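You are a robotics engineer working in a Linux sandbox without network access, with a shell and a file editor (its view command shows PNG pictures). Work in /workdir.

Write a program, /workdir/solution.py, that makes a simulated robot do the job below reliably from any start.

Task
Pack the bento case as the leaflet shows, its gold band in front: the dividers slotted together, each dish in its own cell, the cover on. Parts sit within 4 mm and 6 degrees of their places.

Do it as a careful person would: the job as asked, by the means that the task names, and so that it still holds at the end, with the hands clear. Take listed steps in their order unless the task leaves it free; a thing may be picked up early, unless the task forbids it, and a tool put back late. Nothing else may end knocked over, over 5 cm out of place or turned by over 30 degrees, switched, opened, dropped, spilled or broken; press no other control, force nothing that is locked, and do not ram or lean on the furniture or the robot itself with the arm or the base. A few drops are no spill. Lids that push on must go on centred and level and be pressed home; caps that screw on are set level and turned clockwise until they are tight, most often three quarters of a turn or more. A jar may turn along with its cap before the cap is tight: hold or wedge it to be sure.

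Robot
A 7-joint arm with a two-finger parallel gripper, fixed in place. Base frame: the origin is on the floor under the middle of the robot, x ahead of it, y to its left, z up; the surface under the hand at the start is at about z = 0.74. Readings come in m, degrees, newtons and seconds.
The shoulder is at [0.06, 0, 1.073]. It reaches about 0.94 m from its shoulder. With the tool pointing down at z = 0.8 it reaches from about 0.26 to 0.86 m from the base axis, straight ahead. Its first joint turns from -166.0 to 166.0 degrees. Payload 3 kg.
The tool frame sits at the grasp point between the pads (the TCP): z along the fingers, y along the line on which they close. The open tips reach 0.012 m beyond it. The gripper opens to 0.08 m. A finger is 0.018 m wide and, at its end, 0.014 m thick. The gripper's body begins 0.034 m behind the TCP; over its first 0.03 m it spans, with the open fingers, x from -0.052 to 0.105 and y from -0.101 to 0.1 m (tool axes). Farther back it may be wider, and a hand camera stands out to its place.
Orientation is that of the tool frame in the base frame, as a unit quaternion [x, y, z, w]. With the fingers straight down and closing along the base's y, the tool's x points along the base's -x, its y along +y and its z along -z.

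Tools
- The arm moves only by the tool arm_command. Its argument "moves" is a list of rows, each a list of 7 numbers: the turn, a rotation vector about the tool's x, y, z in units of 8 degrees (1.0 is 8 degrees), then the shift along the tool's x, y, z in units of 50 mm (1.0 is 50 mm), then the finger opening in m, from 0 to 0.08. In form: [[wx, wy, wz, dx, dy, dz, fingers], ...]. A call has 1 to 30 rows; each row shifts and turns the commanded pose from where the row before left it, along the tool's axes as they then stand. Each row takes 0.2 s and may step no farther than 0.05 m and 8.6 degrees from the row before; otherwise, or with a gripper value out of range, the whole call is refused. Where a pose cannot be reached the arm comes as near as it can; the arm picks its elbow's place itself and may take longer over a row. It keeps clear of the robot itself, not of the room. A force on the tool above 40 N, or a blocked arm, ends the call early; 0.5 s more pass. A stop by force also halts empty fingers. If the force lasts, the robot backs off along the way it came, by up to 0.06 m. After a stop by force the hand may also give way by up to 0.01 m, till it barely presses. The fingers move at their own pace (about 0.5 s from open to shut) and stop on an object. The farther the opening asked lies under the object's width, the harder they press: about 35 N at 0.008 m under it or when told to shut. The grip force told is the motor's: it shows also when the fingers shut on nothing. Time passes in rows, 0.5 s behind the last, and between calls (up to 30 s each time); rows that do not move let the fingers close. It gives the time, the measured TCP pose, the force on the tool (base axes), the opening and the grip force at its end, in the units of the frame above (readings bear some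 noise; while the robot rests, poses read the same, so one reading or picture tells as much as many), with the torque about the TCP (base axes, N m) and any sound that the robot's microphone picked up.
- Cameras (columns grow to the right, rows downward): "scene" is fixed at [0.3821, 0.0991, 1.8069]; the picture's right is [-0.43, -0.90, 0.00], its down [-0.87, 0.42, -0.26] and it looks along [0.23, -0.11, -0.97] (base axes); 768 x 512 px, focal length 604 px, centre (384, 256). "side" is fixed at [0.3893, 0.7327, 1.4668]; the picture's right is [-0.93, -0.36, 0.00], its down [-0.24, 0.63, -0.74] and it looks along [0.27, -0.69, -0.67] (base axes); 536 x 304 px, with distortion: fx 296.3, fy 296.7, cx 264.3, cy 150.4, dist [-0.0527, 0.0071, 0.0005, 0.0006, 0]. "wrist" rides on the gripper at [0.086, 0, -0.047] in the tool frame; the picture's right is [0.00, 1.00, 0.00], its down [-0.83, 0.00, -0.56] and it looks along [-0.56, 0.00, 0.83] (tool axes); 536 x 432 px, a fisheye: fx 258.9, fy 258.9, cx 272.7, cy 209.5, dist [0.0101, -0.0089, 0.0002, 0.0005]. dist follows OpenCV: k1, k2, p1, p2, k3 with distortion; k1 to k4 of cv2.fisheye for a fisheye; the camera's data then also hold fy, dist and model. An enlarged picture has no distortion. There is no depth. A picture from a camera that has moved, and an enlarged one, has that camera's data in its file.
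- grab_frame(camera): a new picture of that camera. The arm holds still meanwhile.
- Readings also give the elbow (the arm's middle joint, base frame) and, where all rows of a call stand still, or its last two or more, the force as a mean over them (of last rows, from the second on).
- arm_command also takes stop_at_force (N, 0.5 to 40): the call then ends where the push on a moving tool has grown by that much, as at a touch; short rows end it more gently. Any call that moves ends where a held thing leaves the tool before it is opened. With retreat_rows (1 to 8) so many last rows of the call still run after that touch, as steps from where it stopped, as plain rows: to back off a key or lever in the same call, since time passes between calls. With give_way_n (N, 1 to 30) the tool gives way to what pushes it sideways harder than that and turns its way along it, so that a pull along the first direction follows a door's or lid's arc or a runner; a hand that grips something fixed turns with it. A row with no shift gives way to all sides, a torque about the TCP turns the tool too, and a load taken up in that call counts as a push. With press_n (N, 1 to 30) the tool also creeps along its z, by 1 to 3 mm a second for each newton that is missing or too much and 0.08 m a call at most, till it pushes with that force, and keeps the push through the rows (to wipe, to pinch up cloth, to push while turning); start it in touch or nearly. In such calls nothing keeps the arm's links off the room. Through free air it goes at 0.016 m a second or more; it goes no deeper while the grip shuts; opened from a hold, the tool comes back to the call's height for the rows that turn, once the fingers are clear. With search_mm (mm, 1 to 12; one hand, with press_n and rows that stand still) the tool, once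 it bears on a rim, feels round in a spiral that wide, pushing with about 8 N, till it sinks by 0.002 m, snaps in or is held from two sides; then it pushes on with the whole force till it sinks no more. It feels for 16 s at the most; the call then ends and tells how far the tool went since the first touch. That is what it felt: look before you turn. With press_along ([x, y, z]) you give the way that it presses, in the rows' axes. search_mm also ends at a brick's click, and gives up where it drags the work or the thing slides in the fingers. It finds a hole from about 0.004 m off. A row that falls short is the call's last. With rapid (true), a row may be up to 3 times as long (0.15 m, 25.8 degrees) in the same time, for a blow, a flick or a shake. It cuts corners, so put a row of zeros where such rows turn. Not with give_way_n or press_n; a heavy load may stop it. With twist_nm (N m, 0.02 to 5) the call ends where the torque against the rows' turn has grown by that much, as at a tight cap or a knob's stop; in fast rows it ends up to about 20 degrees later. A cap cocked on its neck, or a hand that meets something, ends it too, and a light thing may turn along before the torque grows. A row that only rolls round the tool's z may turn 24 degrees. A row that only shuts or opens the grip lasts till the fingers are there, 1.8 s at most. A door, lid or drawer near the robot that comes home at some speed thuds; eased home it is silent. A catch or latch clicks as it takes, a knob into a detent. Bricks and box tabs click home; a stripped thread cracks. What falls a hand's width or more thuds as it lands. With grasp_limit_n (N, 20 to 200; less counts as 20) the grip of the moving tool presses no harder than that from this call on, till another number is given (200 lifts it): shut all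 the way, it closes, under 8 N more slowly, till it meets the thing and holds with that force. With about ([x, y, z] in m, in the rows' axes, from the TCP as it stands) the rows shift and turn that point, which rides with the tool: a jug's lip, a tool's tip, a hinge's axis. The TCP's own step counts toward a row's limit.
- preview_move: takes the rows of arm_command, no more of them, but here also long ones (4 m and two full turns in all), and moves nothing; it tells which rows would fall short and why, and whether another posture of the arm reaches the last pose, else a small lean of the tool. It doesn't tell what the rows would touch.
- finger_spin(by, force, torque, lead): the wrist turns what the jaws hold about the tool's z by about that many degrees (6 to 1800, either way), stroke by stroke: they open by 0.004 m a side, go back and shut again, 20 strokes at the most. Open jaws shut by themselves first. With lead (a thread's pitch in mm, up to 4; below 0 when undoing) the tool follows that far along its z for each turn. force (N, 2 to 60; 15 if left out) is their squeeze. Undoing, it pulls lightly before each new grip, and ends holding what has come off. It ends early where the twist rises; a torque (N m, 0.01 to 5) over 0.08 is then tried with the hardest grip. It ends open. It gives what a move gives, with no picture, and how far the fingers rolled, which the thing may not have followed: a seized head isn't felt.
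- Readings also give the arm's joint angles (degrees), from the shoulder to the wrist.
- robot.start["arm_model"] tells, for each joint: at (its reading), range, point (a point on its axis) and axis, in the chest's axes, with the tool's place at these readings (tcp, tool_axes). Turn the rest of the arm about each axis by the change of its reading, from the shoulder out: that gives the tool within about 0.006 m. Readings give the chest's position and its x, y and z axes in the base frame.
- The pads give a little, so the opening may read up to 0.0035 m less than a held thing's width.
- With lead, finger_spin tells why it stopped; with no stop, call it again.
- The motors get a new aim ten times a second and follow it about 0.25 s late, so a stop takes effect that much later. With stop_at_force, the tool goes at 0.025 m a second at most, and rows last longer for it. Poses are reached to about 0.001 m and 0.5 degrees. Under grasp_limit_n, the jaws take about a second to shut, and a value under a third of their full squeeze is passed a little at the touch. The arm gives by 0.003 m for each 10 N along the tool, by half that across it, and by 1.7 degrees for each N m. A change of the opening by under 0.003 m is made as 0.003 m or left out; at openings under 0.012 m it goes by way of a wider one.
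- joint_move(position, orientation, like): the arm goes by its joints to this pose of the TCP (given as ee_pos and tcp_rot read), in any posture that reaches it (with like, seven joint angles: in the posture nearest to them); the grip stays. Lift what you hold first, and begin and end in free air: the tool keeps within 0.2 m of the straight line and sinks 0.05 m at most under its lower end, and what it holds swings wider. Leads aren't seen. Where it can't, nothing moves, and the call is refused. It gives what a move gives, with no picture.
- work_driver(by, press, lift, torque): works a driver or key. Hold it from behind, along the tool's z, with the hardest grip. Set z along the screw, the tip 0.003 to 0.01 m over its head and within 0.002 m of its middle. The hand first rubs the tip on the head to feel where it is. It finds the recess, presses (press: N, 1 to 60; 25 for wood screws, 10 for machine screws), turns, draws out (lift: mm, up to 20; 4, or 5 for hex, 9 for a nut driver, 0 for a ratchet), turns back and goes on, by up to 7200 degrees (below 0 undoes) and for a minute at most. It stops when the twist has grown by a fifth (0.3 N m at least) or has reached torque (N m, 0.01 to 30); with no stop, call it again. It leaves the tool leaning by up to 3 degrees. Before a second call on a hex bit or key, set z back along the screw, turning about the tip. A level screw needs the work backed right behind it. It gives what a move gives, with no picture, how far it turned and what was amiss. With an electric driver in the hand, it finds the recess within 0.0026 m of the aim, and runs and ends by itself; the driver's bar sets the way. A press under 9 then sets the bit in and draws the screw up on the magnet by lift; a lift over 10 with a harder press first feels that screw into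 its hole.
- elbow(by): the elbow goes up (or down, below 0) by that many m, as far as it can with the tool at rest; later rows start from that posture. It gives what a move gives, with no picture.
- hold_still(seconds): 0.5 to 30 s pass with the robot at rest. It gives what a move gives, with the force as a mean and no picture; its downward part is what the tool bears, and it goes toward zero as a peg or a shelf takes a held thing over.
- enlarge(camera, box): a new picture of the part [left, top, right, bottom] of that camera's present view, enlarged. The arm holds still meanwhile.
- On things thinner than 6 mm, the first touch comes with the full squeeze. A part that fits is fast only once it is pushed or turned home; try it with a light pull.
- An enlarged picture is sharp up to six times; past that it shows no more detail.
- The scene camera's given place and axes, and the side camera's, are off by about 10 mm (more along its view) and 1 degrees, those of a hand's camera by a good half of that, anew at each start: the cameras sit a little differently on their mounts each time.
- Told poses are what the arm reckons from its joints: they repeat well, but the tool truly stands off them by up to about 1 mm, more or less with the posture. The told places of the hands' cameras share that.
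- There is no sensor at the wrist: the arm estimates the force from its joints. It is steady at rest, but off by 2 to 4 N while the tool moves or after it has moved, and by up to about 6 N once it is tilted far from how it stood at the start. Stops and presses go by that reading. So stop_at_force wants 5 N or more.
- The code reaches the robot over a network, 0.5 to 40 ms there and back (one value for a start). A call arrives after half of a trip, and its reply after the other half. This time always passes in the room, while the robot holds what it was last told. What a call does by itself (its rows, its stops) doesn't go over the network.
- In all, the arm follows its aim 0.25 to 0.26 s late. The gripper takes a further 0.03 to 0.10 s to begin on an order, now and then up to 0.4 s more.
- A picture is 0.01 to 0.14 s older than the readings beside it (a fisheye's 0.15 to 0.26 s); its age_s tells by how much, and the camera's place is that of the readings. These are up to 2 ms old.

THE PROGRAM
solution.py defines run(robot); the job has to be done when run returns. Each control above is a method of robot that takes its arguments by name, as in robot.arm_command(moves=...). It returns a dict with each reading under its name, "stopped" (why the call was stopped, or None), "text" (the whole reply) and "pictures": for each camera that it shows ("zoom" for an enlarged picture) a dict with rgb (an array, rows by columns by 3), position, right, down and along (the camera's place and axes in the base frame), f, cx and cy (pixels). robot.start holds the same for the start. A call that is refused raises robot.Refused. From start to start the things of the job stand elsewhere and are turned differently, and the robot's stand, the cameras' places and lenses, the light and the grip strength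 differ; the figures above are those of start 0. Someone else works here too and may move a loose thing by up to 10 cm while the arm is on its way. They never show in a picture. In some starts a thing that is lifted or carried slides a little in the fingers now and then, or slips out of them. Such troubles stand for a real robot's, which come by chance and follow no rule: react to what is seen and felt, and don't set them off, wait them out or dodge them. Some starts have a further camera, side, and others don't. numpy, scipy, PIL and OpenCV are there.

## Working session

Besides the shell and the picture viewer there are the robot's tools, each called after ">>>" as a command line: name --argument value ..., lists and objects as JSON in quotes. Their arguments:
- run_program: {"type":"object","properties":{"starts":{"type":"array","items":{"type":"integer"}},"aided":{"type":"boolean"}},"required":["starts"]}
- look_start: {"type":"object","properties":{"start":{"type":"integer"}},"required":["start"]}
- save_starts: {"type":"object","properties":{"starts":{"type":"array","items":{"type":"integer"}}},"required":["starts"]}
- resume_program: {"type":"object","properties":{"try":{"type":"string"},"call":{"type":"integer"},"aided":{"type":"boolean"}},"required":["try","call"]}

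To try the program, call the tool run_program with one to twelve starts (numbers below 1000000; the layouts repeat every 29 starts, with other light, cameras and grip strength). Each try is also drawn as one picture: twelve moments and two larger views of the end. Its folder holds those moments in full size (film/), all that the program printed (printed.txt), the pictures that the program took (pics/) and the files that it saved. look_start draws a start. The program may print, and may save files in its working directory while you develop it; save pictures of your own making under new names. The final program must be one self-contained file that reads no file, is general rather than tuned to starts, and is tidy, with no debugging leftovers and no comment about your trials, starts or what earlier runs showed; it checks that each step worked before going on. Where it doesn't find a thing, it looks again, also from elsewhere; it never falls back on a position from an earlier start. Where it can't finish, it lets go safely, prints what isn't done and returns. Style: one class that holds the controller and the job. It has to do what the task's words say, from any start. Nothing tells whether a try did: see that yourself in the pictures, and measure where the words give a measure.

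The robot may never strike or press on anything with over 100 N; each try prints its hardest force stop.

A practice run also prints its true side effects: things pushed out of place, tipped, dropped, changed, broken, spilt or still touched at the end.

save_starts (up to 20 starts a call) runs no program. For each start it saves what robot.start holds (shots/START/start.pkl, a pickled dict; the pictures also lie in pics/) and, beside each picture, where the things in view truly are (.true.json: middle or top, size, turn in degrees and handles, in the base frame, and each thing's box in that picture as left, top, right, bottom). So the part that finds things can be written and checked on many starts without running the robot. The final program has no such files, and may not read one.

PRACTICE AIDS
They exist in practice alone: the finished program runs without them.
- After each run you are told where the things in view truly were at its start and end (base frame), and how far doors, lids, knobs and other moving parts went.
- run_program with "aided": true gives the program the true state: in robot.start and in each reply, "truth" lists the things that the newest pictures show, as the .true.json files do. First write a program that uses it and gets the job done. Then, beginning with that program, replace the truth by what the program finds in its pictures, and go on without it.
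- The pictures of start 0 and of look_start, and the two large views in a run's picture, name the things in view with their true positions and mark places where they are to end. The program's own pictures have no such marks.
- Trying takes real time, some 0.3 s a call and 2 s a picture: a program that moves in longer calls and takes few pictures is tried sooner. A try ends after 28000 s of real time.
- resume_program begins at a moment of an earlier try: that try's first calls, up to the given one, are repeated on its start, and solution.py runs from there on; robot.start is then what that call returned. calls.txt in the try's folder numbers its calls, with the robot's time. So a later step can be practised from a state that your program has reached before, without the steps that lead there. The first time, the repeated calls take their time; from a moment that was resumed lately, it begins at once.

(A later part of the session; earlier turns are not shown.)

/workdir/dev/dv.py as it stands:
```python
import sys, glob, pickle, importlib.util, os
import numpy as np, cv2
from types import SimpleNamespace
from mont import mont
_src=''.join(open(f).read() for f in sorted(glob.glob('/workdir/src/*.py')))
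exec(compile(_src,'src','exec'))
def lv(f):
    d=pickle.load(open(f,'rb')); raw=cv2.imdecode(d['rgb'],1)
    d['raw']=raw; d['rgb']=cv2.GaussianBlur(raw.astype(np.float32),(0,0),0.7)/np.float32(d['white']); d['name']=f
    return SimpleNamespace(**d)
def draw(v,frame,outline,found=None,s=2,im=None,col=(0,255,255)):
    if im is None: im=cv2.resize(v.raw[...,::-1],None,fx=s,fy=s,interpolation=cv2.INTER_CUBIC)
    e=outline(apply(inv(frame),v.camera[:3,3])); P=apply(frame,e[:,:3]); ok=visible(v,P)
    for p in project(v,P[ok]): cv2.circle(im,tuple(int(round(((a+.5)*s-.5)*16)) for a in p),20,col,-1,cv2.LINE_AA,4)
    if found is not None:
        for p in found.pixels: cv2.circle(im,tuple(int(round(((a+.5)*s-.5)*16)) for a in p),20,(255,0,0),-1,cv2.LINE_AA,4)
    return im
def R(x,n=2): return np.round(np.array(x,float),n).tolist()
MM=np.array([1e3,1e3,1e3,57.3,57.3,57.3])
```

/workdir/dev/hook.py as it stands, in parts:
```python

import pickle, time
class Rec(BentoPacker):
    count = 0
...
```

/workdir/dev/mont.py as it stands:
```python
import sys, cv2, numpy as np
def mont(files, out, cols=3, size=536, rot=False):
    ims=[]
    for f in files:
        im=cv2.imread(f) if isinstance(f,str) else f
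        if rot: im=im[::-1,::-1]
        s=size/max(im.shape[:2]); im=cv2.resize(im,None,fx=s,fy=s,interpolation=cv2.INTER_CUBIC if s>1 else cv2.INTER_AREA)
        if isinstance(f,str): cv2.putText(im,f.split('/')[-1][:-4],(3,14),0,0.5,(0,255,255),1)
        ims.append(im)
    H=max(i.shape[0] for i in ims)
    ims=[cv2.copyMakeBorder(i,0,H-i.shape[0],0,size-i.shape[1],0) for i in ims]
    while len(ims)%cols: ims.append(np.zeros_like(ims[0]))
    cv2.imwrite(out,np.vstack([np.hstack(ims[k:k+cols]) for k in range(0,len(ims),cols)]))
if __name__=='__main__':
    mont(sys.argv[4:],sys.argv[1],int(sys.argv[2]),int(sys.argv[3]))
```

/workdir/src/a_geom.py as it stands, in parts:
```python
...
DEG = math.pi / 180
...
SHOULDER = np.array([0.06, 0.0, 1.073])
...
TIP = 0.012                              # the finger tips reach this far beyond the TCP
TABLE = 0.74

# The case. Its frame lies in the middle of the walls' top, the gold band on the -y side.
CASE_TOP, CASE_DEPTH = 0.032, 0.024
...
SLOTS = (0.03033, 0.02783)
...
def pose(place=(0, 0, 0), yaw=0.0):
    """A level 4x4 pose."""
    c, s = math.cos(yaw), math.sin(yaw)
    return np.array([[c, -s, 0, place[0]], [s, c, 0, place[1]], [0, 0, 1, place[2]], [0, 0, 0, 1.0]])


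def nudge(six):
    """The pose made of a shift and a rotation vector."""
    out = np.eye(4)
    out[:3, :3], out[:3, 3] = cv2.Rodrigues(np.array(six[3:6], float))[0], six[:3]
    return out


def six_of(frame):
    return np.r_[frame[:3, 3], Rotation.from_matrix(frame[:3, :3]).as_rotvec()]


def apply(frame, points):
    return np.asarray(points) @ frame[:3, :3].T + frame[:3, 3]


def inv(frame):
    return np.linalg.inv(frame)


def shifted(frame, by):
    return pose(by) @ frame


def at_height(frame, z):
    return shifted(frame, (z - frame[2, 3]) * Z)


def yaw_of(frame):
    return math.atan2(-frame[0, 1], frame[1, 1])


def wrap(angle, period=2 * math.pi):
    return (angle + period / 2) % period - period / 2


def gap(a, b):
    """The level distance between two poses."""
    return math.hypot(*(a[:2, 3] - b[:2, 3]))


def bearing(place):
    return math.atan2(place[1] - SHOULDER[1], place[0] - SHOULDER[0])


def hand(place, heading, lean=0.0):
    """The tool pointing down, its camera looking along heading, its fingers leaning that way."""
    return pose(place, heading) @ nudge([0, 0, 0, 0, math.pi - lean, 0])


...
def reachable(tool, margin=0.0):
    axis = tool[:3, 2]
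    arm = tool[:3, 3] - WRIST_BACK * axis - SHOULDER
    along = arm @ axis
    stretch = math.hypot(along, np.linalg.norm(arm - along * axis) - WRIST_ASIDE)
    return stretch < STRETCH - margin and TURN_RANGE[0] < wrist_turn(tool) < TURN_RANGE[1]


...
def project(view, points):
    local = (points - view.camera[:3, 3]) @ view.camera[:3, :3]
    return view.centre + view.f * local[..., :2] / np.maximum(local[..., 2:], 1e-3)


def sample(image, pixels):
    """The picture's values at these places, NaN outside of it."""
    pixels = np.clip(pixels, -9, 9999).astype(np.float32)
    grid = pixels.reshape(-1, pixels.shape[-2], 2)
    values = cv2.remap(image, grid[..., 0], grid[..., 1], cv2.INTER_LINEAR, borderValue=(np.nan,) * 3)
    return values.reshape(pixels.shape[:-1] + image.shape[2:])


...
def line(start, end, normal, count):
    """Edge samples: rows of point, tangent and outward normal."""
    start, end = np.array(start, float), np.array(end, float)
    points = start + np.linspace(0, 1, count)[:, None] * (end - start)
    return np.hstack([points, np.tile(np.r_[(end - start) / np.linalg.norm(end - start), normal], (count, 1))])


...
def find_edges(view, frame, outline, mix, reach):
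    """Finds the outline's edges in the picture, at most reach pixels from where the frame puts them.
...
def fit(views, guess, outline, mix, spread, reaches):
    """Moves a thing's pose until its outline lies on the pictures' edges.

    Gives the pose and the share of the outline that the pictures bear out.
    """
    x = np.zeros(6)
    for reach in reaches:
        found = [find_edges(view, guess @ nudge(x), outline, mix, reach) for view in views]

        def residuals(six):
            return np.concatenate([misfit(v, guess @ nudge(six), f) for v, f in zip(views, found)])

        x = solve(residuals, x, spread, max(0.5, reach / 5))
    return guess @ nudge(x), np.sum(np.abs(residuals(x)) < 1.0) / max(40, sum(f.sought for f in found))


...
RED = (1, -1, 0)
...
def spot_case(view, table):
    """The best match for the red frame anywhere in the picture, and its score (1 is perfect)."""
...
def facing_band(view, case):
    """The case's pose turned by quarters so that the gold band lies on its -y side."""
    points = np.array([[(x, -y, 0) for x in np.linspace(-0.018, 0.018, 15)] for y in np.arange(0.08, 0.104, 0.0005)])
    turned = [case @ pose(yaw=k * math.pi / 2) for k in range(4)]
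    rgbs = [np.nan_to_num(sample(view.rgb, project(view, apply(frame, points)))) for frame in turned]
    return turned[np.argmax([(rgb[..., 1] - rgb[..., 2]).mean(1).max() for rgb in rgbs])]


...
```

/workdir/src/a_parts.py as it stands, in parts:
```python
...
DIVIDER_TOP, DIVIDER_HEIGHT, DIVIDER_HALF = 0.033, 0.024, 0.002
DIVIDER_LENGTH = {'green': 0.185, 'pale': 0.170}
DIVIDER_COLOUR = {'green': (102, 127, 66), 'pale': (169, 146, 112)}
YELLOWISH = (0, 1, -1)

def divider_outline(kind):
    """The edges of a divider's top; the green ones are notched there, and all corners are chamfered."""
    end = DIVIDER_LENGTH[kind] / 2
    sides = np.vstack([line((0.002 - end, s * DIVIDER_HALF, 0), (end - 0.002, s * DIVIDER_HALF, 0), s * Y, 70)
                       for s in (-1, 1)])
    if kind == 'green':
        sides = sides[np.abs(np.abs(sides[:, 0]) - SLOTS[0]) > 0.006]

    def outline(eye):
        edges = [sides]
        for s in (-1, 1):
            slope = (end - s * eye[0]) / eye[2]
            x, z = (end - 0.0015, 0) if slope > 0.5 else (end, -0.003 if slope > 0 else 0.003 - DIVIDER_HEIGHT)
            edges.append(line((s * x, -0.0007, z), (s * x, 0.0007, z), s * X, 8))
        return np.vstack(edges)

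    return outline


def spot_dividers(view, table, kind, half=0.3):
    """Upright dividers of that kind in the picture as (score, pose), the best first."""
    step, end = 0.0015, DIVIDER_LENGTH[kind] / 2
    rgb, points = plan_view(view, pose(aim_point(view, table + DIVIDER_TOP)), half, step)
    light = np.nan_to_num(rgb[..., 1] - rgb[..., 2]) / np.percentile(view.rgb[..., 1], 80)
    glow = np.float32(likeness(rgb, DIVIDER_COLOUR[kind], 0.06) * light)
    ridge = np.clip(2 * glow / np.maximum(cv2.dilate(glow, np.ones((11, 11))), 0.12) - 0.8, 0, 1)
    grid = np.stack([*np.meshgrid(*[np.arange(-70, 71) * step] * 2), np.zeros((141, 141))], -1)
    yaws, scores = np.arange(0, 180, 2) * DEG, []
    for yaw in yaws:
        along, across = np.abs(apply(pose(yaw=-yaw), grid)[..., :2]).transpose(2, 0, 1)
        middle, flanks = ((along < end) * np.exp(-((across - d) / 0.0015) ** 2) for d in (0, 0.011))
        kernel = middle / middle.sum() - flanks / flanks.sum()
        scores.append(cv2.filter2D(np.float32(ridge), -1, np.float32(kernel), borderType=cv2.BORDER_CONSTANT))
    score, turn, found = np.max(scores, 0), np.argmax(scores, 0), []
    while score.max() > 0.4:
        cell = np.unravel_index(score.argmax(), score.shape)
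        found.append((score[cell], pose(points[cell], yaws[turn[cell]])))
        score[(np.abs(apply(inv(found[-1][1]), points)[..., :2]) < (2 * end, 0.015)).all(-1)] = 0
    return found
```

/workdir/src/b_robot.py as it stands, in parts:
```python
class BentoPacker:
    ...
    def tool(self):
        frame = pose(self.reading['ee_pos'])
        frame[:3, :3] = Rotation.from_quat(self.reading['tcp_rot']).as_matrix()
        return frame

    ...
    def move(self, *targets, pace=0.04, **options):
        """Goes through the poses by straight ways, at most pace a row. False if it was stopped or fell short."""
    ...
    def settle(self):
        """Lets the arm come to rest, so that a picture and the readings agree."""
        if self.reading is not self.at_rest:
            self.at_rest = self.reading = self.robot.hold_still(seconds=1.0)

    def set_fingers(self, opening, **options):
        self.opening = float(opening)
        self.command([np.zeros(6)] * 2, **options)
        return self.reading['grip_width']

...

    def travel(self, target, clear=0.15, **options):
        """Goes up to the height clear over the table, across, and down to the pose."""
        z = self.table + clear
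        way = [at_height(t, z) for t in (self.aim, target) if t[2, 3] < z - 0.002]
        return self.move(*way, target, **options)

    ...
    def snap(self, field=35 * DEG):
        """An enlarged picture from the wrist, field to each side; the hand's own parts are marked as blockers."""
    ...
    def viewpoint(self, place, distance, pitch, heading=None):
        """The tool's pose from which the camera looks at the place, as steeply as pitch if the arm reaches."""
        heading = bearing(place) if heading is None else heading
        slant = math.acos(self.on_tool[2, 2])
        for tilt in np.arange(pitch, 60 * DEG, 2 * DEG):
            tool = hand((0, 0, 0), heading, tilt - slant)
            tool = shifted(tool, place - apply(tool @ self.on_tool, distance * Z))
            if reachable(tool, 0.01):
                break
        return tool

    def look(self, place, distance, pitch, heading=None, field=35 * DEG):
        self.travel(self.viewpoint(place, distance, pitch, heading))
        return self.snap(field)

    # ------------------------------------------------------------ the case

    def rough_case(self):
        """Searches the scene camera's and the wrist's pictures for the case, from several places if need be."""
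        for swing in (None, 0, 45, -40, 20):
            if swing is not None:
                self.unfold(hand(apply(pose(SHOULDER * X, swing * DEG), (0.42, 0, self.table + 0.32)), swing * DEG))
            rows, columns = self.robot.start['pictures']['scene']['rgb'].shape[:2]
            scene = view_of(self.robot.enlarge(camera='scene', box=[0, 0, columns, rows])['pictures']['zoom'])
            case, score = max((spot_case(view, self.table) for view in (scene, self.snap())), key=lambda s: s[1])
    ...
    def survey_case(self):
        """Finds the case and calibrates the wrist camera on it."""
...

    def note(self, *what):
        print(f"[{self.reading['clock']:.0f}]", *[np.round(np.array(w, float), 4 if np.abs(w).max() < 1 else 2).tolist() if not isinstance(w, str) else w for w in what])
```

View /workdir/tmp/a.png

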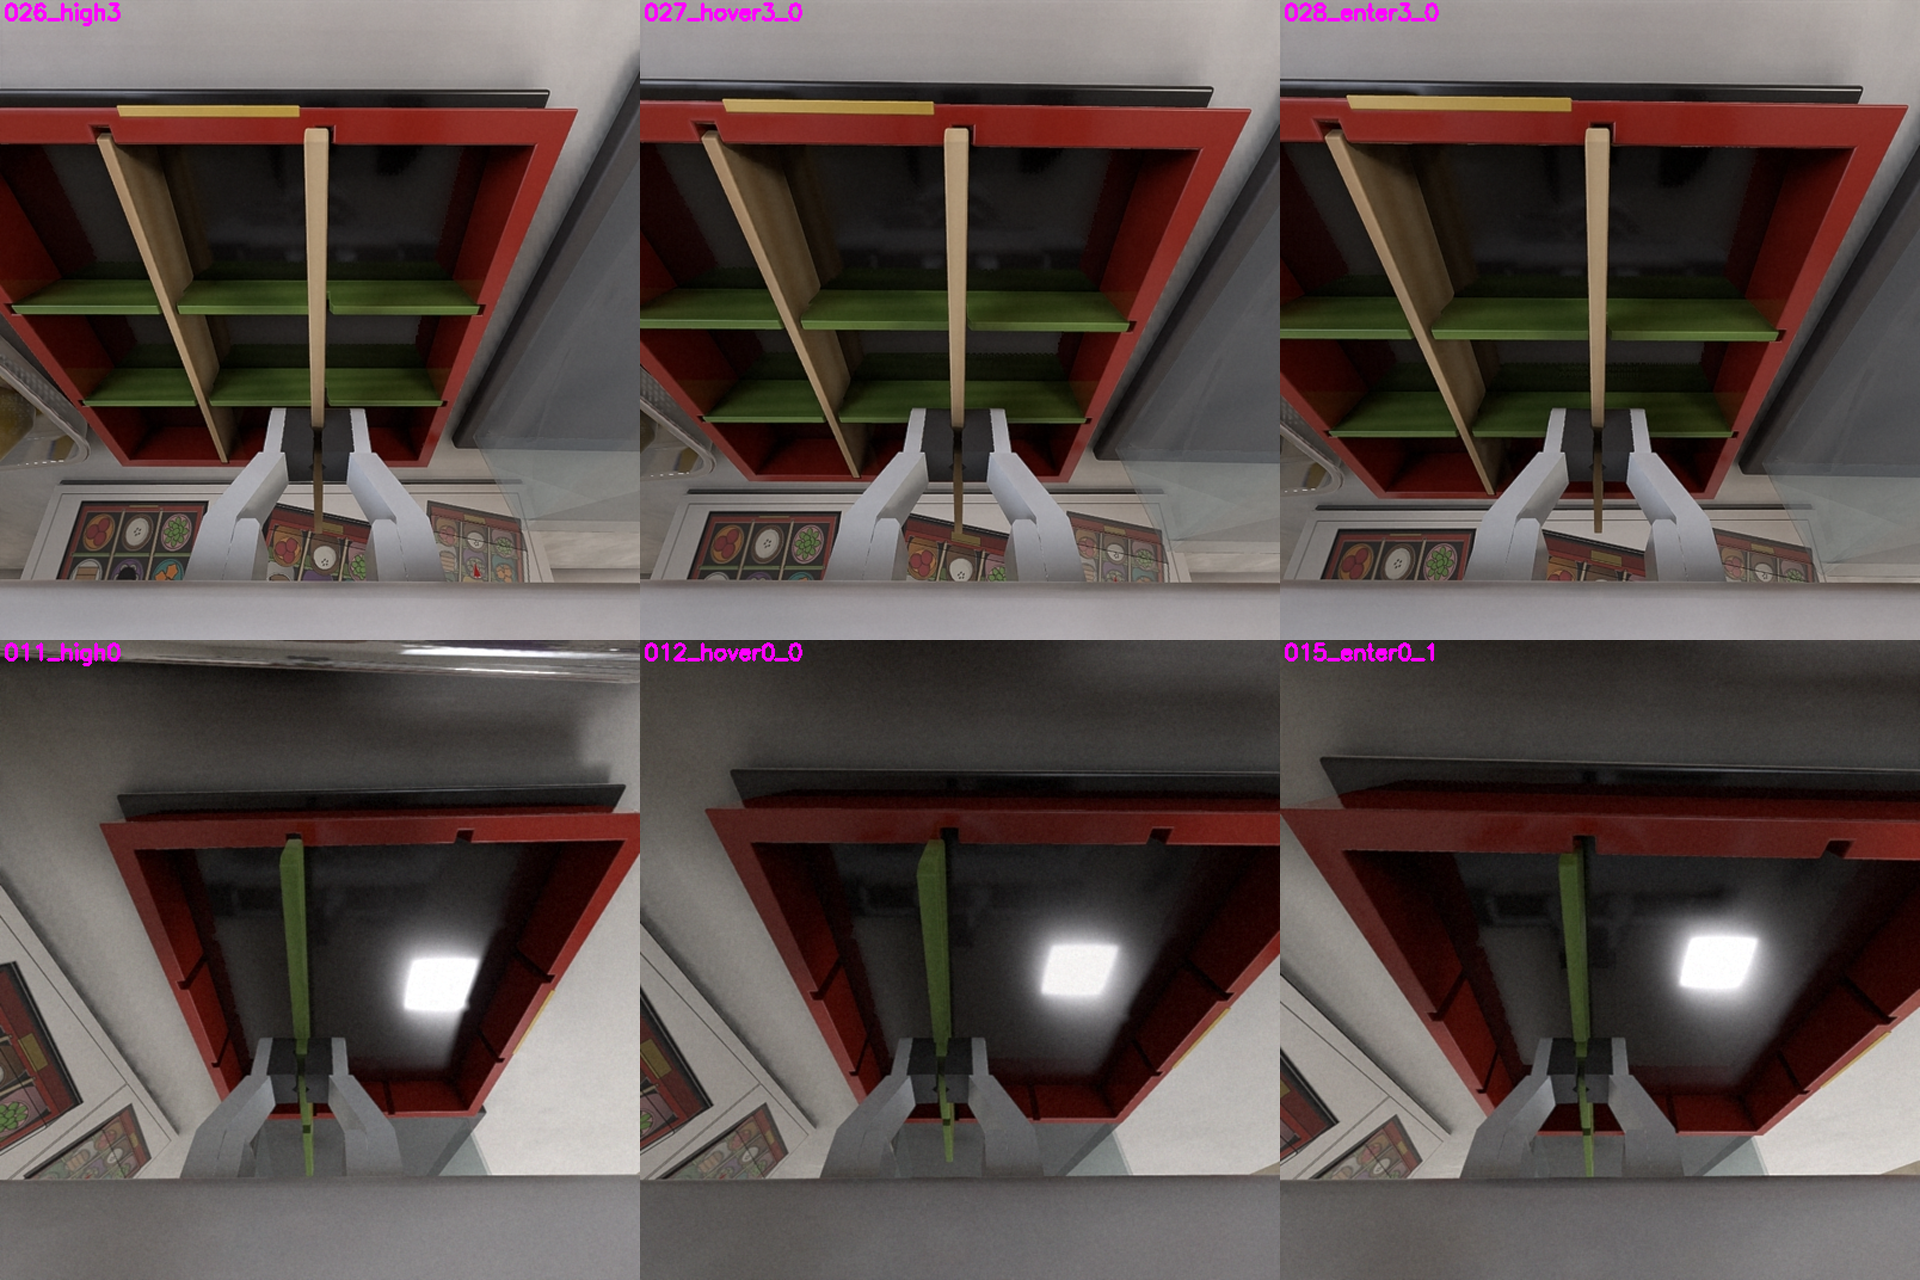

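```bash
cd /workdir; python - <<'E'
s=open('src/a_parts.py').read()
a=s.index("def divider_outline"); b=s.index("def spot_dividers")
s=s[:a]+'''def divider_outline(kind, reach=(-1.0, 1.0)):
    """The edges of a divider that stand out against what lies behind it, as far as their x lies within reach."""
    end = DIVIDER_LENGTH[kind] / 2

    def outline(eye):
        edges = []
        for side in (-1, 1):
            if side * eye[1] < DIVIDER_HALF + 0.01 * eye[2]:
                top = line((0.003 - end, side * DIVIDER_HALF, 0), (end - 0.003, side * DIVIDER_HALF, 0), side * Y, 90)
                edges.append(top[np.abs(np.abs(top[:, 0]) - SLOTS[0]) > 0.006])
            slope = (end - side * eye[0]) / eye[2]
            x, z = (end - CHAMFER[0], 0) if slope > 0.5 else (end, -CHAMFER[1])
            z = z if slope > 0 else CHAMFER[1] - DIVIDER_HEIGHT
            edges.append(line((side * x, -0.0007, z), (side * x, 0.0007, z), side * X, 8))
        edges = np.vstack(edges)
        return edges[(edges[:, 0] > reach[0]) & (edges[:, 0] < reach[1])]

    return outline


def fit_divider(view, kind, guess, reach):
    """Fits a divider whose height is known: first its near end, which may have slid, then its sides."""
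    end = DIVIDER_LENGTH[kind] / 2
    middle = apply(guess, line((0.004 - end, 0, 0), (0.03 - end, 0, 0), Y, 20)[:, :3])
    glow = view.rgb @ np.float32(YELLOWISH)
    level = np.nan_to_num(np.percentile(sample(glow, project(view, middle)), 70))
    flat = SimpleNamespace(**{**vars(view), 'rgb': np.minimum(glow, 0.6 * level)[..., None]})
    for _ in range(2):
        guess, support = fit([view], guess, divider_outline(kind, (0.002 - end, reach)), YELLOWISH,
                             [1e-5, 0.003, 1e-5, 1e-5, 1e-5, 0.03], (16, 6, 2))
        guess = fit([flat], guess, divider_outline(kind, (-1, 0.002 - end)), (1,), [0.02] + [1e-5] * 5, (60, 10, 3))[0]
    return guess, support


'''+s[b:]
s=s.replace("DIVIDER_COLOUR =","CHAMFER = (0.0015, 0.003)\nDIVIDER_COLOUR =")
open('src/a_parts.py','w').write(s)
E
cd dev; cat > t5.py <<'E'
from dv import *
ims=[]
for d in ('013_start3','013_start11'):
  for f in sorted(glob.glob(f'/workdir/runs/{d}/v*_high?.pkl')+glob.glob(f'/workdir/runs/{d}/v*_hover?_0.pkl')+glob.glob(f'/workdir/runs/{d}/v*_home?.pkl')):
    v=lv(f); n=int(f.split('_')[2][-1] if 'hover' in f else f[-5]); kind='green' if n<2 else 'pale'
    sh=.02 if '11' in d[4:] else 0
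    out=[]
    for dx in (0,-.006,.006):
        g=v.tool@nudge([-sh+dx,0,.0045,0,np.pi,0])
        h,s=fit_divider(v,kind,g,-sh-.012)
        out.append((round(s,2),R((six_of(inv(v.tool@nudge([0,0,0,0,np.pi,0]))@h)*MM)[[0,1,4,5]])))
    print(f[-16:],out)
E
python t5.py | sed 's/np.float64//g'
```

```text
3/v011_high0.pkl [((1.0), [0.02, 0.13, -0.0, -0.09]), ((1.0), [0.02, 0.13, -0.0, -0.09]), ((0.91), [-6.0, 0.14, -0.0, -0.08])]
012_hover0_0.pkl [((1.0), [0.02, 0.14, -0.0, -0.08]), ((1.0), [0.03, 0.14, -0.0, -0.08]), ((0.91), [-6.0, 0.15, -0.0, -0.08])]
3/v014_home0.pkl [((0.98), [-0.87, 0.15, -0.0, -0.08]), ((0.98), [-0.87, 0.15, -0.0, -0.08]), ((0.89), [-6.0, 0.19, -0.0, -0.06])]
3/v016_high1.pkl [((1.0), [0.11, 0.14, -0.0, -0.09]), ((1.0), [0.11, 0.14, -0.0, -0.08]), ((0.91), [-6.0, 0.17, -0.0, -0.07])]
017_hover1_0.pkl [((1.0), [0.1, 0.15, -0.0, -0.08]), ((1.0), [0.1, 0.14, -0.0, -0.08]), ((0.92), [-6.0, 0.16, -0.0, -0.07])]
3/v019_home1.pkl [((1.0), [-1.08, 0.14, -0.0, -0.08]), ((1.0), [-1.08, 0.14, -0.0, -0.09]), ((0.92), [-6.0, 0.2, -0.0, -0.05])]
3/v021_high2.pkl [((0.74), [-0.32, 0.05, -0.0, -0.16]), ((0.74), [-0.32, 0.05, -0.0, -0.16]), ((0.76), [-0.32, 0.05, -0.0, -0.16])]
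022_hover2_0.pkl [((0.73), [-0.29, 0.06, -0.0, -0.15]), ((0.73), [-0.31, 0.06, -0.0, -0.15]), ((0.73), [-0.3, 0.06, -0.0, -0.15])]
3/v024_home2.pkl [((0.9), [-0.15, 0.12, -0.0, -0.11]), ((0.9), [-0.15, 0.12, -0.0, -0.11]), ((0.9), [-0.15, 0.12, -0.0, -0.11])]
3/v026_high3.pkl [((0.84), [0.22, 0.05, -0.0, -0.14]), ((0.82), [0.21, 0.05, -0.0, -0.14]), ((0.84), [0.21, 0.05, -0.0, -0.14])]
027_hover3_0.pkl [((0.71), [0.23, 0.08, -0.0, -0.12]), ((0.73), [0.23, 0.08, -0.0, -0.12]), ((0.73), [0.23, 0.08, -0.0, -0.12])]
1/v011_high0.pkl [((0.68), [19.01, 0.44, -0.0, -0.72]), ((0.68), [19.02, 0.44, -0.0, -0.72]), ((0.68), [19.01, 0.43, -0.0, -0.73])]
012_hover0_0.pkl [((0.68), [19.17, 0.51, -0.0, -0.15]), ((0.68), [19.16, 0.51, -0.0, -0.15]), ((0.68), [19.15, 0.5, -0.0, -0.16])]
```

```bash
cd /workdir/dev; cat > t6.py <<'E'
from dv import *
ims=[]
for f,kind,sh in (('013_start11/v011_high0','green',.02),('013_start11/v012_hover0_0','green',.02),('013_start3/v021_high2','pale',0),('013_start3/v027_hover3_0','pale',0)):
    v=lv(f'/workdir/runs/{f}.pkl'); g=v.tool@nudge([-sh,0,.0045,0,np.pi,0])
    h,s=fit_divider(v,kind,g,-sh-.012); o=divider_outline(kind,(-1,-sh-.012))
    print(R(apply(inv(h),v.camera[:3,3])*1e3))
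    im=draw(v,h,o,find_edges(v,h,o,YELLOWISH,2),s=4); c=int(project(v,h[:3,3])[0]*4)
    ims.append(im[300:1500,c-220:c+200])
cv2.imwrite('/workdir/tmp/a.png',np.hstack(ims))
E
python t6.py
```

```text
[-106.33, 6.41, 59.16]
[-106.42, 7.4, 59.16]
[-82.55, 0.92, 51.05]
[-83.1, 0.94, 51.05]
```

View /workdir/tmp/a.png

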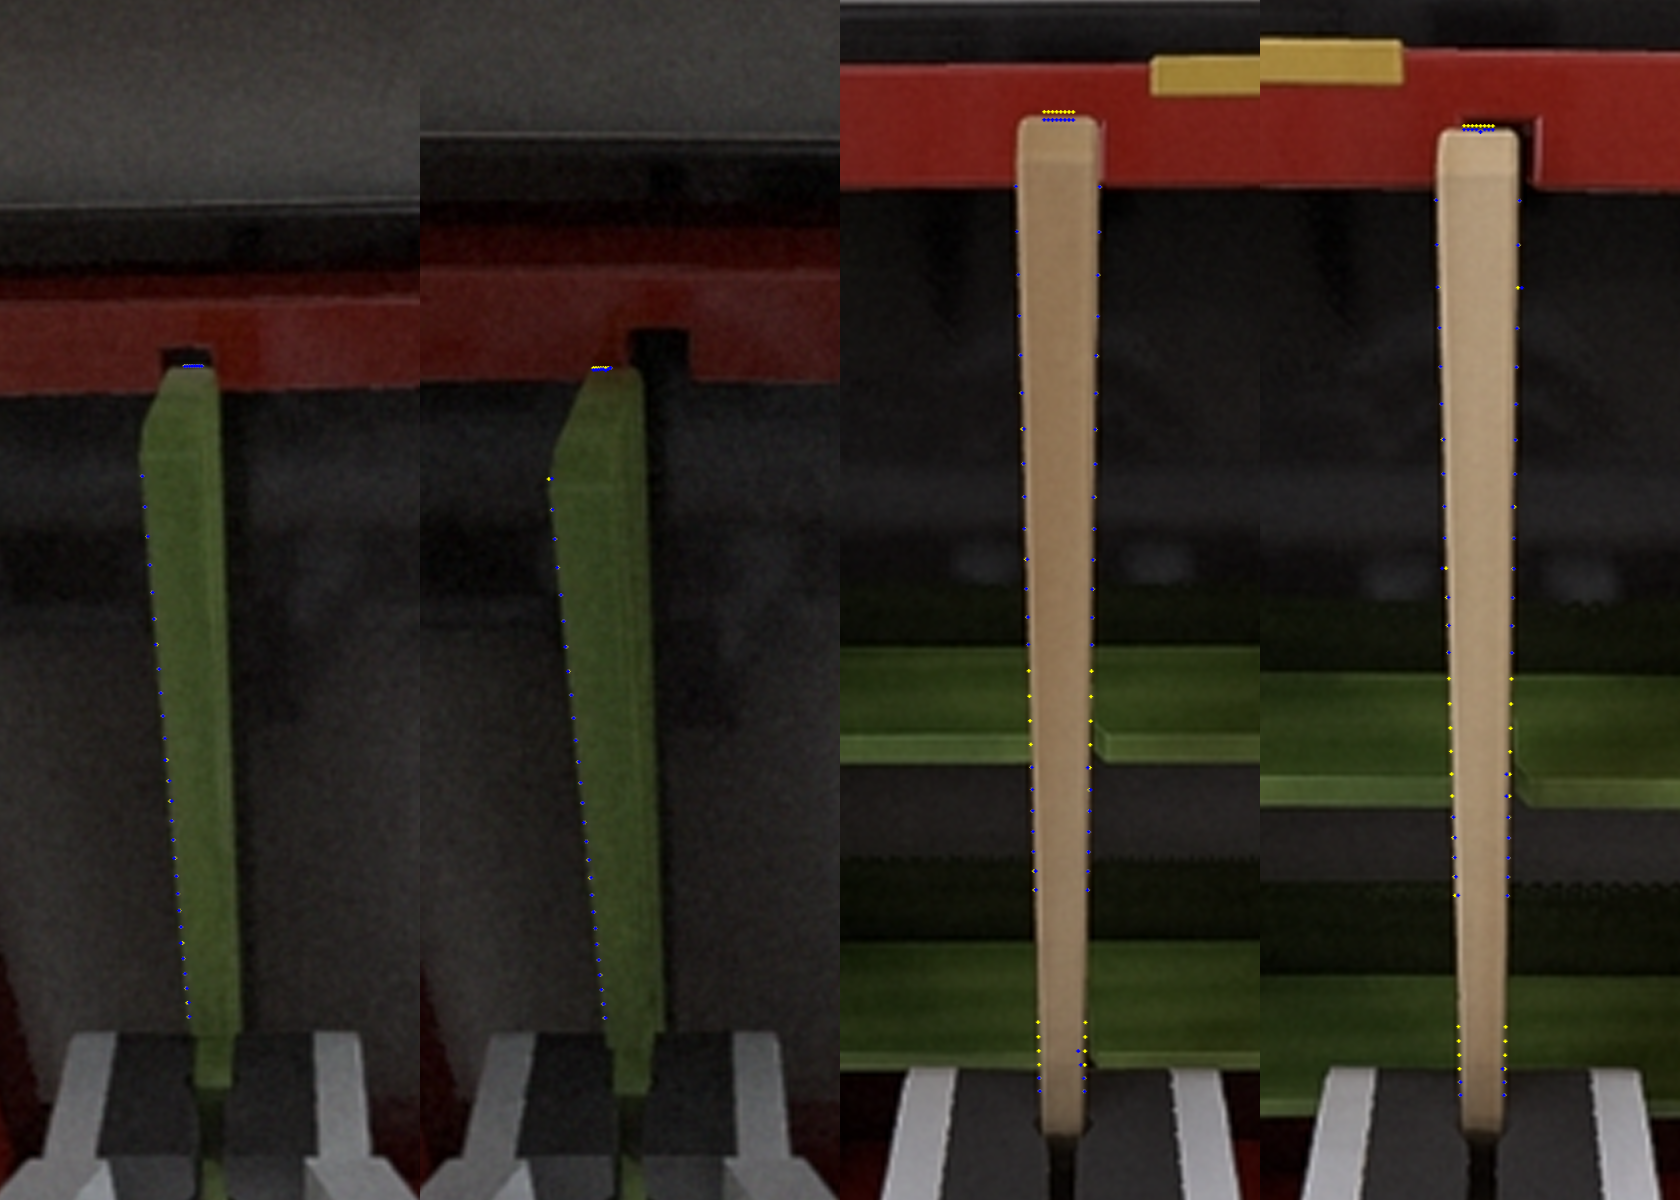

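```bash
cd /workdir; python - <<'E'
s=open('src/a_geom.py').read()
s=s.replace("max(40, sum(f.sought for f in found))","max(20, sum(f.sought for f in found))")
open('src/a_geom.py','w').write(s)
s=open('src/a_parts.py').read()
s=s.replace('''        guess = fit([flat], guess, divider_outline(kind, (-1, 0.002 - end)), (1,), [0.02] + [1e-5] * 5, (60, 10, 3))[0]
    return guess, support
''','''        guess, tip = fit([flat], guess, divider_outline(kind, (-1, 0.002 - end)), (1,), [0.02] + [1e-5] * 5, (60, 10, 3))
    return guess if support > 0.5 and tip > 0.2 else None
''')
open('src/a_parts.py','w').write(s)
s=open('src/b_robot.py').read()
s=s.replace("apply(tool @ self.on_tool, distance * Z)","apply(tool @ self.on_tool @ self.mount, distance * Z)")
s=s.replace('''    # ------------------------------------------------------------ the case
''','''    def search(self, hint):
        """Wide pictures, one by one: of the hint, then of the table round the case."""
        ahead, far = bearing(self.case[:3, 3]), gap(self.case, pose(SHOULDER))
        yield self.look(hint, 0.36, 22 * DEG)
        for swing, more in ((30, 0.05), (-30, 0.05), (0, -0.1), (50, -0.05), (-50, -0.05)):
            place = apply(pose(SHOULDER * X, ahead + swing * DEG), (far + more, 0, self.case[2, 3]))
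            yield self.look(place, 0.38, 25 * DEG)

    def beside_case(self, left):
        """A place so far to the robot's left of the case."""
        return apply(pose(self.case[:3, 3], bearing(self.case[:3, 3])), (0.02, left, 0))

    # ------------------------------------------------------------ the case
''')
s=s.replace('''    def note(''','''    def sight_case(self, view):
        """The case's pose in this picture, or None if it no longer stands there."""
        case, support = fit([view], self.case, case_outline, RED, [0.004, 0.004, 0.002, 0.002, 0.002, 0.03], (14, 6, 2))
        self.note('sight case', support, (six_of(inv(self.case) @ case) * 1e3)[[0, 1, 2, 5]])
        if support < 0.5:
            return None
        self.case = pose(np.r_[case[:2, 3], self.case[2, 3]], yaw_of(case))
        return case

    def find_case(self):
        """Finds the case again after it was moved."""
        for view in self.search(self.case[:3, 3]):
            case, score = spot_case(view, self.table)
            if score > 0.45:
                self.case = facing_band(view, case)
                if self.sight_case(self.look(case[:3, 3], 0.24, 20 * DEG)) is not None:
                    return
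        raise RuntimeError('the case is not to be seen')

    def over_case(self, place):
        """Carries the tool high over this pose in the case's frame, wherever the case now stands."""
        for _ in range(3):
            self.travel(at_height(self.case @ place, self.table + CARRY))
            if self.sight_case(self.snap(42 * DEG)) is not None:
                return
            self.find_case()
        raise RuntimeError('the case does not stay in sight')

    def note(''')
s=s.replace("def travel(self, target, clear=0.15, **options)","def travel(self, target, clear=CARRY, **options)")
open('src/b_robot.py','w').write(s)
s=open('src/a_geom.py').read()
s=s.replace("TABLE = 0.74\n","TABLE = 0.74\nCARRY = 0.15                             # the TCP's height over the table on its ways\n")
open('src/a_geom.py','w').write(s)
E
cat > src/c_dividers.py <<'E'
    # ------------------------------------------------------------ the dividers

    def divider_grip(self, divider):
        """The most central, upright grip on the divider's top that the arm reaches."""
        grips = [(shift / 0.01 + lean / 2.5, divider @ hand((-shift, 0, 0.003 + lean * 1e-4), 0, lean * DEG))
                 for shift in np.arange(0.01, 0.061, 0.005) for lean in range(11)]
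        return min(((cost + 99 * (not reachable(grip, 0.003)), grip) for cost, grip in grips), key=lambda g: g[0])[1]

    def take_divider(self, kind):
        """Takes a divider of that kind from the rack; gives its pose in the hand."""
        for view in self.search(self.rack):
            for _, divider in spot_dividers(view, self.table, kind):
                if gap(divider, self.case) < 0.12:
                    continue
                away = bearing(divider[:3, 3])
                divider = pose(divider[:3, 3], away + wrap(yaw_of(divider) - away, math.pi))
                self.opening = 0.013
                self.travel(shifted(self.divider_grip(divider), 0.045 * Z))
                divider = fit_divider(self.snap(42 * DEG), kind, divider, 1.0)
                if divider is None:
                    continue
                self.rack = divider[:3, 3]
                grip = self.divider_grip(divider)
                self.note('divider', divider[:3, 3], (six_of(inv(divider) @ grip) * 1e3)[0], math.asin(grip[2, 0]) / DEG)
                self.move(shifted(grip, 0.02 * Z))
                if self.move(grip, pace=0.01, stop_at_force=8):
                    self.settle()
                    held = inv(self.tool()) @ divider
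                    if 0.0015 < self.set_fingers(0) < 0.006:
                        self.move(shifted(grip, 0.02 * Z), pace=0.01)
                        return held
                self.set_fingers(0.013)
                break
        raise RuntimeError(f'no {kind} divider could be taken')

    def level_divider(self, held, slot):
        """Stands the held divider on the walls beside its slots, which levels it; gives its new pose in the hand."""
        rest = self.case @ slot @ pose((0, 0.01, DIVIDER_HEIGHT))
        self.move(shifted(self.aim, 0.035 * Z), pace=0.01)
        self.move(shifted(rest, 0.022 * Z) @ inv(held), pace=0.01)
        self.move(shifted(rest, -0.008 * Z) @ inv(held), pace=0.004, stop_at_force=9)
        lower = (self.tool() @ held)[2, 3] - rest[2, 3]
        self.note('level', lower * 1e3)
        held = inv(self.tool()) @ shifted(self.tool() @ held, -lower * Z)
        self.move(shifted(self.aim, 0.006 * Z))
        return held

    def slot_divider(self, kind, held, slot):
        """Lowers the held divider into its slots, swaying it a little until its ends have entered."""
        self.over_case(slot @ inv(held))
        self.move(self.case @ slot @ pose((DIVIDER_HEIGHT + 0.012) * Z) @ inv(held), pace=0.025)
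        for _ in range(5):
            view = self.snap(42 * DEG)
            divider = fit_divider(view, kind, view.tool @ held, inv(held)[0, 3] - 0.012)
            if divider is not None:
                view.blockers.append((divider @ pose(-0.012 * Z), (0.096, 0.004, 0.014)))
                self.note('held', (six_of(inv(view.tool @ held) @ divider) * 1e3)[[0, 1, 5]])
                held = inv(view.tool) @ divider
            case = self.sight_case(view)
            if case is None:
                self.over_case(slot @ inv(held))
                self.move(self.case @ slot @ pose((DIVIDER_HEIGHT + 0.012) * Z) @ inv(held), pace=0.025)
                continue
            seat = pose(case[:3, 3] * (1, 1, 0) + self.case[2, 3] * Z, yaw_of(case)) @ slot
            sway = [seat @ pose((0, 0.0013 * min(1, k / 6) * math.sin(k * math.pi / 3), DIVIDER_HEIGHT + 0.003 - k * 0.00022))
                    for k in range(28)]
            self.move(sway[0] @ inv(held), pace=0.005, stop_at_force=12)
            self.move(*[s @ inv(held) for s in sway], stop_at_force=12)
            self.move(seat @ pose(-0.003 * Z) @ inv(held), pace=0.004, stop_at_force=10)
            proud = (self.tool() @ held)[2, 3] - seat[2, 3]
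            self.note('proud', proud * 1e3)
            if proud < 0.003:
                self.set_fingers(0.014)
                self.move(shifted(self.aim, 0.03 * Z), pace=0.015)
                return
            held = self.level_divider(held, slot)
        raise RuntimeError(f'a {kind} divider does not go into its slots')

    def fit_dividers(self):
        self.rack = self.beside_case(0.38)
        for kind, offset in (('green', SLOTS[1]), ('green', -SLOTS[1]), ('pale', -SLOTS[0]), ('pale', SLOTS[0])):
            self.tag = kind
            slot = pose((0, offset, 0)) if kind == 'green' else pose((offset, 0, 0), math.pi / 2)
            wanted = bearing(self.case[:3, 3]) + 45 * DEG
            if math.cos(yaw_of(self.case @ slot) - wanted) < 0:
                slot = slot @ pose(yaw=math.pi)
            self.slot_divider(kind, self.take_divider(kind), slot)

E
cat > dev/e7.py <<'E'
def run(robot):
    b = Rec(robot)
    b.tag = 'cal'; b.survey_case()
    try: b.fit_dividers()
    except RuntimeError as e: print('FAILED', e)
    b.opening = .08
    b.tag = 'end'; b.look(b.case[:3, 3], .22, 15 * DEG)
    print('.' * 0)
E
cat > mk.sh <<'E'
#!/bin/bash
cd /workdir; cat src/a_*.py src/[b-z]_*.py dev/hook.py dev/$1.py > solution.py; python -c "import ast;ast.parse(open('solution.py').read())"
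E
chmod +x mk.sh
python - <<'E'
s=open('/workdir/dev/hook.py').read()
s=s.replace("import pickle, time\n","import pickle, time, builtins\n_log = open('log.txt', 'w')\ndef print(*a):\n    builtins.print(*a, file=_log, flush=True)\n    if str(a[0]).startswith(('FAILED', 'Not', 'Done')): builtins.print(*a)\n")
open('/workdir/dev/hook.py','w').write(s)
E
./mk.sh e7
```

```text
(no output)
```

>>> run_program --starts '[3,11,23,0]' --aided true

```text
start 3: the program ran to its end; ended at 178 s after 112 calls; force stops 0; side effects: none; picture: runs/014_start3/film.png
truly, at the start (base frame, m): bento case middle [0.604, -0.008, 0.756], turned -91.0 degrees; long green divider middle [0.615, 0.396, 0.761], turned -2.0 degrees; short pale divider middle [0.617, 0.449, 0.761], turned -2.0 degrees; long green divider middle [0.614, 0.369, 0.761], turned -2.0 degrees; short pale divider middle [0.616, 0.422, 0.761], turned -2.0 degrees; clear cover middle [0.609, 0.235, 0.79], turned -92.0 degrees; blue omelette dish middle [0.617, -0.361, 0.764], turned -82.0 degrees; yellow black bean dish middle [0.668, -0.196, 0.764], turned -82.0 degrees; green radish dish middle [0.533, -0.294, 0.764], turned -82.0 degrees; teal carrot dish middle [0.69, -0.351, 0.764], turned -82.0 degrees; purple knotweed dish middle [0.522, -0.217, 0.764], turned -82.0 degrees; white pork dish middle [0.679, -0.274, 0.764], turned -82.0 degrees; pink soy bean dish middle [0.544, -0.372, 0.764], turned -82.0 degrees; brown rice dish middle [0.595, -0.207, 0.764], turned -82.0 degrees; orange plum dish middle [0.606, -0.284, 0.764], turned -82.0 degrees; square steel tray middle [0.606, -0.284, 0.75], turned -82.0 degrees
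truly, at the end (base frame, m): bento case middle [0.604, -0.008, 0.756], turned -91.0 degrees; long green divider middle [0.576, -0.007, 0.76], turned 89.0 degrees; short pale divider middle [0.603, -0.039, 0.76], turned -1.0 degrees; long green divider middle [0.632, -0.008, 0.76], turned 89.0 degrees; short pale divider middle [0.604, 0.023, 0.76], turned -1.0 degrees; clear cover middle [0.609, 0.234, 0.79], turned -92.0 degrees; blue omelette dish middle [0.617, -0.361, 0.764], turned -82.0 degrees; yellow black bean dish middle [0.668, -0.196, 0.764], turned -82.0 degrees; green radish dish middle [0.533, -0.294, 0.764], turned -82.0 degrees; teal carrot dish middle [0.69, -0.351, 0.764], turned -82.0 degrees; purple knotweed dish middle [0.522, -0.217, 0.764], turned -82.0 degrees; white pork dish middle [0.679, -0.274, 0.764], turned -82.0 degrees; pink soy bean dish middle [0.544, -0.372, 0.764], turned -82.0 degrees; brown rice dish middle [0.595, -0.207, 0.764], turned -82.0 degrees; orange plum dish middle [0.606, -0.284, 0.764], turned -82.0 degrees; bento leaflet middle [0.872, -0.009, 0.873], turned -90.0 degrees

start 11: the program ran to its end; ended at 171 s after 106 calls; force stops 0; side effects: none; picture: runs/014_start11/film.png
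truly, at the start (base frame, m): bento case middle [0.507, 0.493, 0.756], turned -46.0 degrees; long green divider middle [0.222, 0.782, 0.761], turned 41.0 degrees; short pale divider middle [0.186, 0.823, 0.761], turned 41.0 degrees; long green divider middle [0.24, 0.762, 0.761], turned 41.0 degrees; short pale divider middle [0.204, 0.802, 0.761], turned 41.0 degrees; clear cover middle [0.328, 0.661, 0.79], turned -49.0 degrees; blue omelette dish middle [0.76, 0.255, 0.764], turned -48.0 degrees; yellow black bean dish middle [0.711, 0.421, 0.764], turned -48.0 degrees; green radish dish middle [0.653, 0.264, 0.764], turned -48.0 degrees; teal carrot dish middle [0.815, 0.305, 0.764], turned -48.0 degrees; purple knotweed dish middle [0.601, 0.322, 0.764], turned -48.0 degrees; white pork dish middle [0.763, 0.363, 0.764], turned -48.0 degrees; pink soy bean dish middle [0.705, 0.206, 0.764], turned -48.0 degrees; brown rice dish middle [0.656, 0.372, 0.764], turned -48.0 degrees; orange plum dish middle [0.708, 0.314, 0.764], turned -48.0 degrees; square steel tray middle [0.708, 0.314, 0.75], turned -48.0 degrees
truly, at the end (base frame, m): bento case middle [0.505, 0.505, 0.756], turned -51.0 degrees; long green divider middle [0.48, 0.48, 0.772], turned 129.0 degrees; short pale divider middle [0.186, 0.823, 0.761], turned 41.0 degrees; long green divider middle [0.528, 0.523, 0.76], turned 129.0 degrees; short pale divider middle [0.204, 0.802, 0.761], turned 41.0 degrees; clear cover middle [0.328, 0.661, 0.79], turned -49.0 degrees; blue omelette dish middle [0.76, 0.255, 0.764], turned -48.0 degrees; yellow black bean dish middle [0.711, 0.421, 0.764], turned -48.0 degrees; green radish dish middle [0.653, 0.264, 0.764], turned -48.0 degrees; teal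 carrot dish middle [0.815, 0.305, 0.764], turned -48.0 degrees; purple knotweed dish middle [0.601, 0.322, 0.764], turned -48.0 degrees; white pork dish middle [0.763, 0.363, 0.764], turned -48.0 degrees; pink soy bean dish middle [0.705, 0.206, 0.764], turned -48.0 degrees; brown rice dish middle [0.656, 0.372, 0.764], turned -48.0 degrees; orange plum dish middle [0.708, 0.314, 0.764], turned -48.0 degrees; bento leaflet middle [0.709, 0.664, 0.873], turned -46.0 degrees
FAILED a green divider does not go into its slots

start 23: the program ran to its end; ended at 207 s after 128 calls; force stops 0; side effects: none; picture: runs/014_start23/film.png
truly, at the start (base frame, m): bento case middle [0.496, 0.472, 0.756], turned -43.0 degrees; long green divider middle [0.22, 0.786, 0.761], turned 38.0 degrees; short pale divider middle [0.187, 0.828, 0.761], turned 38.0 degrees; long green divider middle [0.237, 0.765, 0.761], turned 38.0 degrees; short pale divider middle [0.203, 0.807, 0.761], turned 38.0 degrees; clear cover middle [0.312, 0.651, 0.79], turned -150.0 degrees; blue omelette dish middle [0.762, 0.234, 0.764], turned -43.0 degrees; yellow black bean dish middle [0.697, 0.394, 0.764], turned -43.0 degrees; green radish dish middle [0.654, 0.233, 0.764], turned -43.0 degrees; teal carrot dish middle [0.812, 0.288, 0.764], turned -43.0 degrees; purple knotweed dish middle [0.597, 0.286, 0.764], turned -43.0 degrees; white pork dish middle [0.755, 0.341, 0.764], turned -43.0 degrees; pink soy bean dish middle [0.711, 0.18, 0.764], turned -43.0 degrees; brown rice dish middle [0.647, 0.34, 0.764], turned -43.0 degrees; orange plum dish middle [0.704, 0.287, 0.764], turned -43.0 degrees
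truly, at the end (base frame, m): bento case middle [0.496, 0.473, 0.756], turned -44.0 degrees; long green divider middle [0.477, 0.452, 0.76], turned 136.0 degrees; short pale divider middle [0.187, 0.828, 0.761], turned 38.0 degrees; long green divider middle [0.515, 0.493, 0.76], turned 136.0 degrees; short pale divider middle [0.468, 0.503, 0.784], turned 45.0 degrees; clear cover middle [0.312, 0.651, 0.79], turned -150.0 degrees; blue omelette dish middle [0.762, 0.234, 0.764], turned -43.0 degrees; yellow black bean dish middle [0.697, 0.394, 0.764], turned -43.0 degrees; green radish dish middle [0.654, 0.233, 0.764], turned -43.0 degrees; teal carrot dish middle [0.812, 0.288, 0.764], turned -43.0 degrees; purple knotweed dish middle [0.597, 0.286, 0.764], turned -43.0 degrees; white pork dish middle [0.755, 0.341, 0.764], turned -43.0 degrees; pink soy bean dish middle [0.711, 0.18, 0.764], turned -43.0 degrees; brown rice dish middle [0.647, 0.34, 0.764], turned -43.0 degrees; orange plum dish middle [0.704, 0.287, 0.764], turned -43.0 degrees; bento leaflet middle [0.725, 0.665, 0.873], turned -39.0 degrees
FAILED a pale divider does not go into its slots

start 0: the program ran to its end; ended at 178 s after 112 calls; force stops 0; side effects: none; picture: runs/014_start0/film.png
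truly, at the start (base frame, m): bento case middle [0.633, -0.018, 0.756], turned -95.0 degrees; long green divider middle [0.698, 0.395, 0.761], turned -2.0 degrees; short pale divider middle [0.699, 0.449, 0.761], turned -2.0 degrees; long green divider middle [0.697, 0.368, 0.761], turned -2.0 degrees; short pale divider middle [0.699, 0.422, 0.761], turned -2.0 degrees; clear cover middle [0.68, 0.227, 0.79], turned 174.0 degrees; blue omelette dish middle [0.659, -0.363, 0.764], turned -91.0 degrees; yellow black bean dish middle [0.735, -0.208, 0.764], turned -91.0 degrees; green radish dish middle [0.586, -0.283, 0.764], turned -91.0 degrees; teal carrot dish middle [0.733, -0.364, 0.764], turned -91.0 degrees; purple knotweed dish middle [0.587, -0.205, 0.764], turned -91.0 degrees; white pork dish middle [0.734, -0.286, 0.764], turned -91.0 degrees; pink soy bean dish middle [0.585, -0.361, 0.764], turned -91.0 degrees; brown rice dish middle [0.661, -0.207, 0.764], turned -91.0 degrees; orange plum dish middle [0.66, -0.285, 0.764], turned -91.0 degrees; divider board middle [0.695, 0.299, 0.749], turned -92.0 degrees
truly, at the end (base frame, m): bento case middle [0.633, -0.018, 0.756], turned -95.0 degrees; long green divider middle [0.605, -0.016, 0.76], turned 85.0 degrees; short pale divider middle [0.63, -0.048, 0.76], turned -5.0 degrees; long green divider middle [0.661, -0.021, 0.76], turned 85.0 degrees; short pale divider middle [0.635, 0.012, 0.76], turned -5.0 degrees; clear cover middle [0.68, 0.227, 0.79], turned 174.0 degrees; blue omelette dish middle [0.659, -0.363, 0.764], turned -91.0 degrees; yellow black bean dish middle [0.735, -0.208, 0.764], turned -91.0 degrees; green radish dish middle [0.586, -0.283, 0.764], turned -91.0 degrees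; teal carrot dish middle [0.733, -0.364, 0.764], turned -91.0 degrees; purple knotweed dish middle [0.587, -0.205, 0.764], turned -91.0 degrees; white pork dish middle [0.734, -0.286, 0.764], turned -91.0 degrees; pink soy bean dish middle [0.585, -0.361, 0.764], turned -91.0 degrees; brown rice dish middle [0.661, -0.207, 0.764], turned -91.0 degrees; orange plum dish middle [0.66, -0.285, 0.764], turned -91.0 degrees; bento leaflet middle [0.932, 0.008, 0.873], turned -90.0 degrees
```

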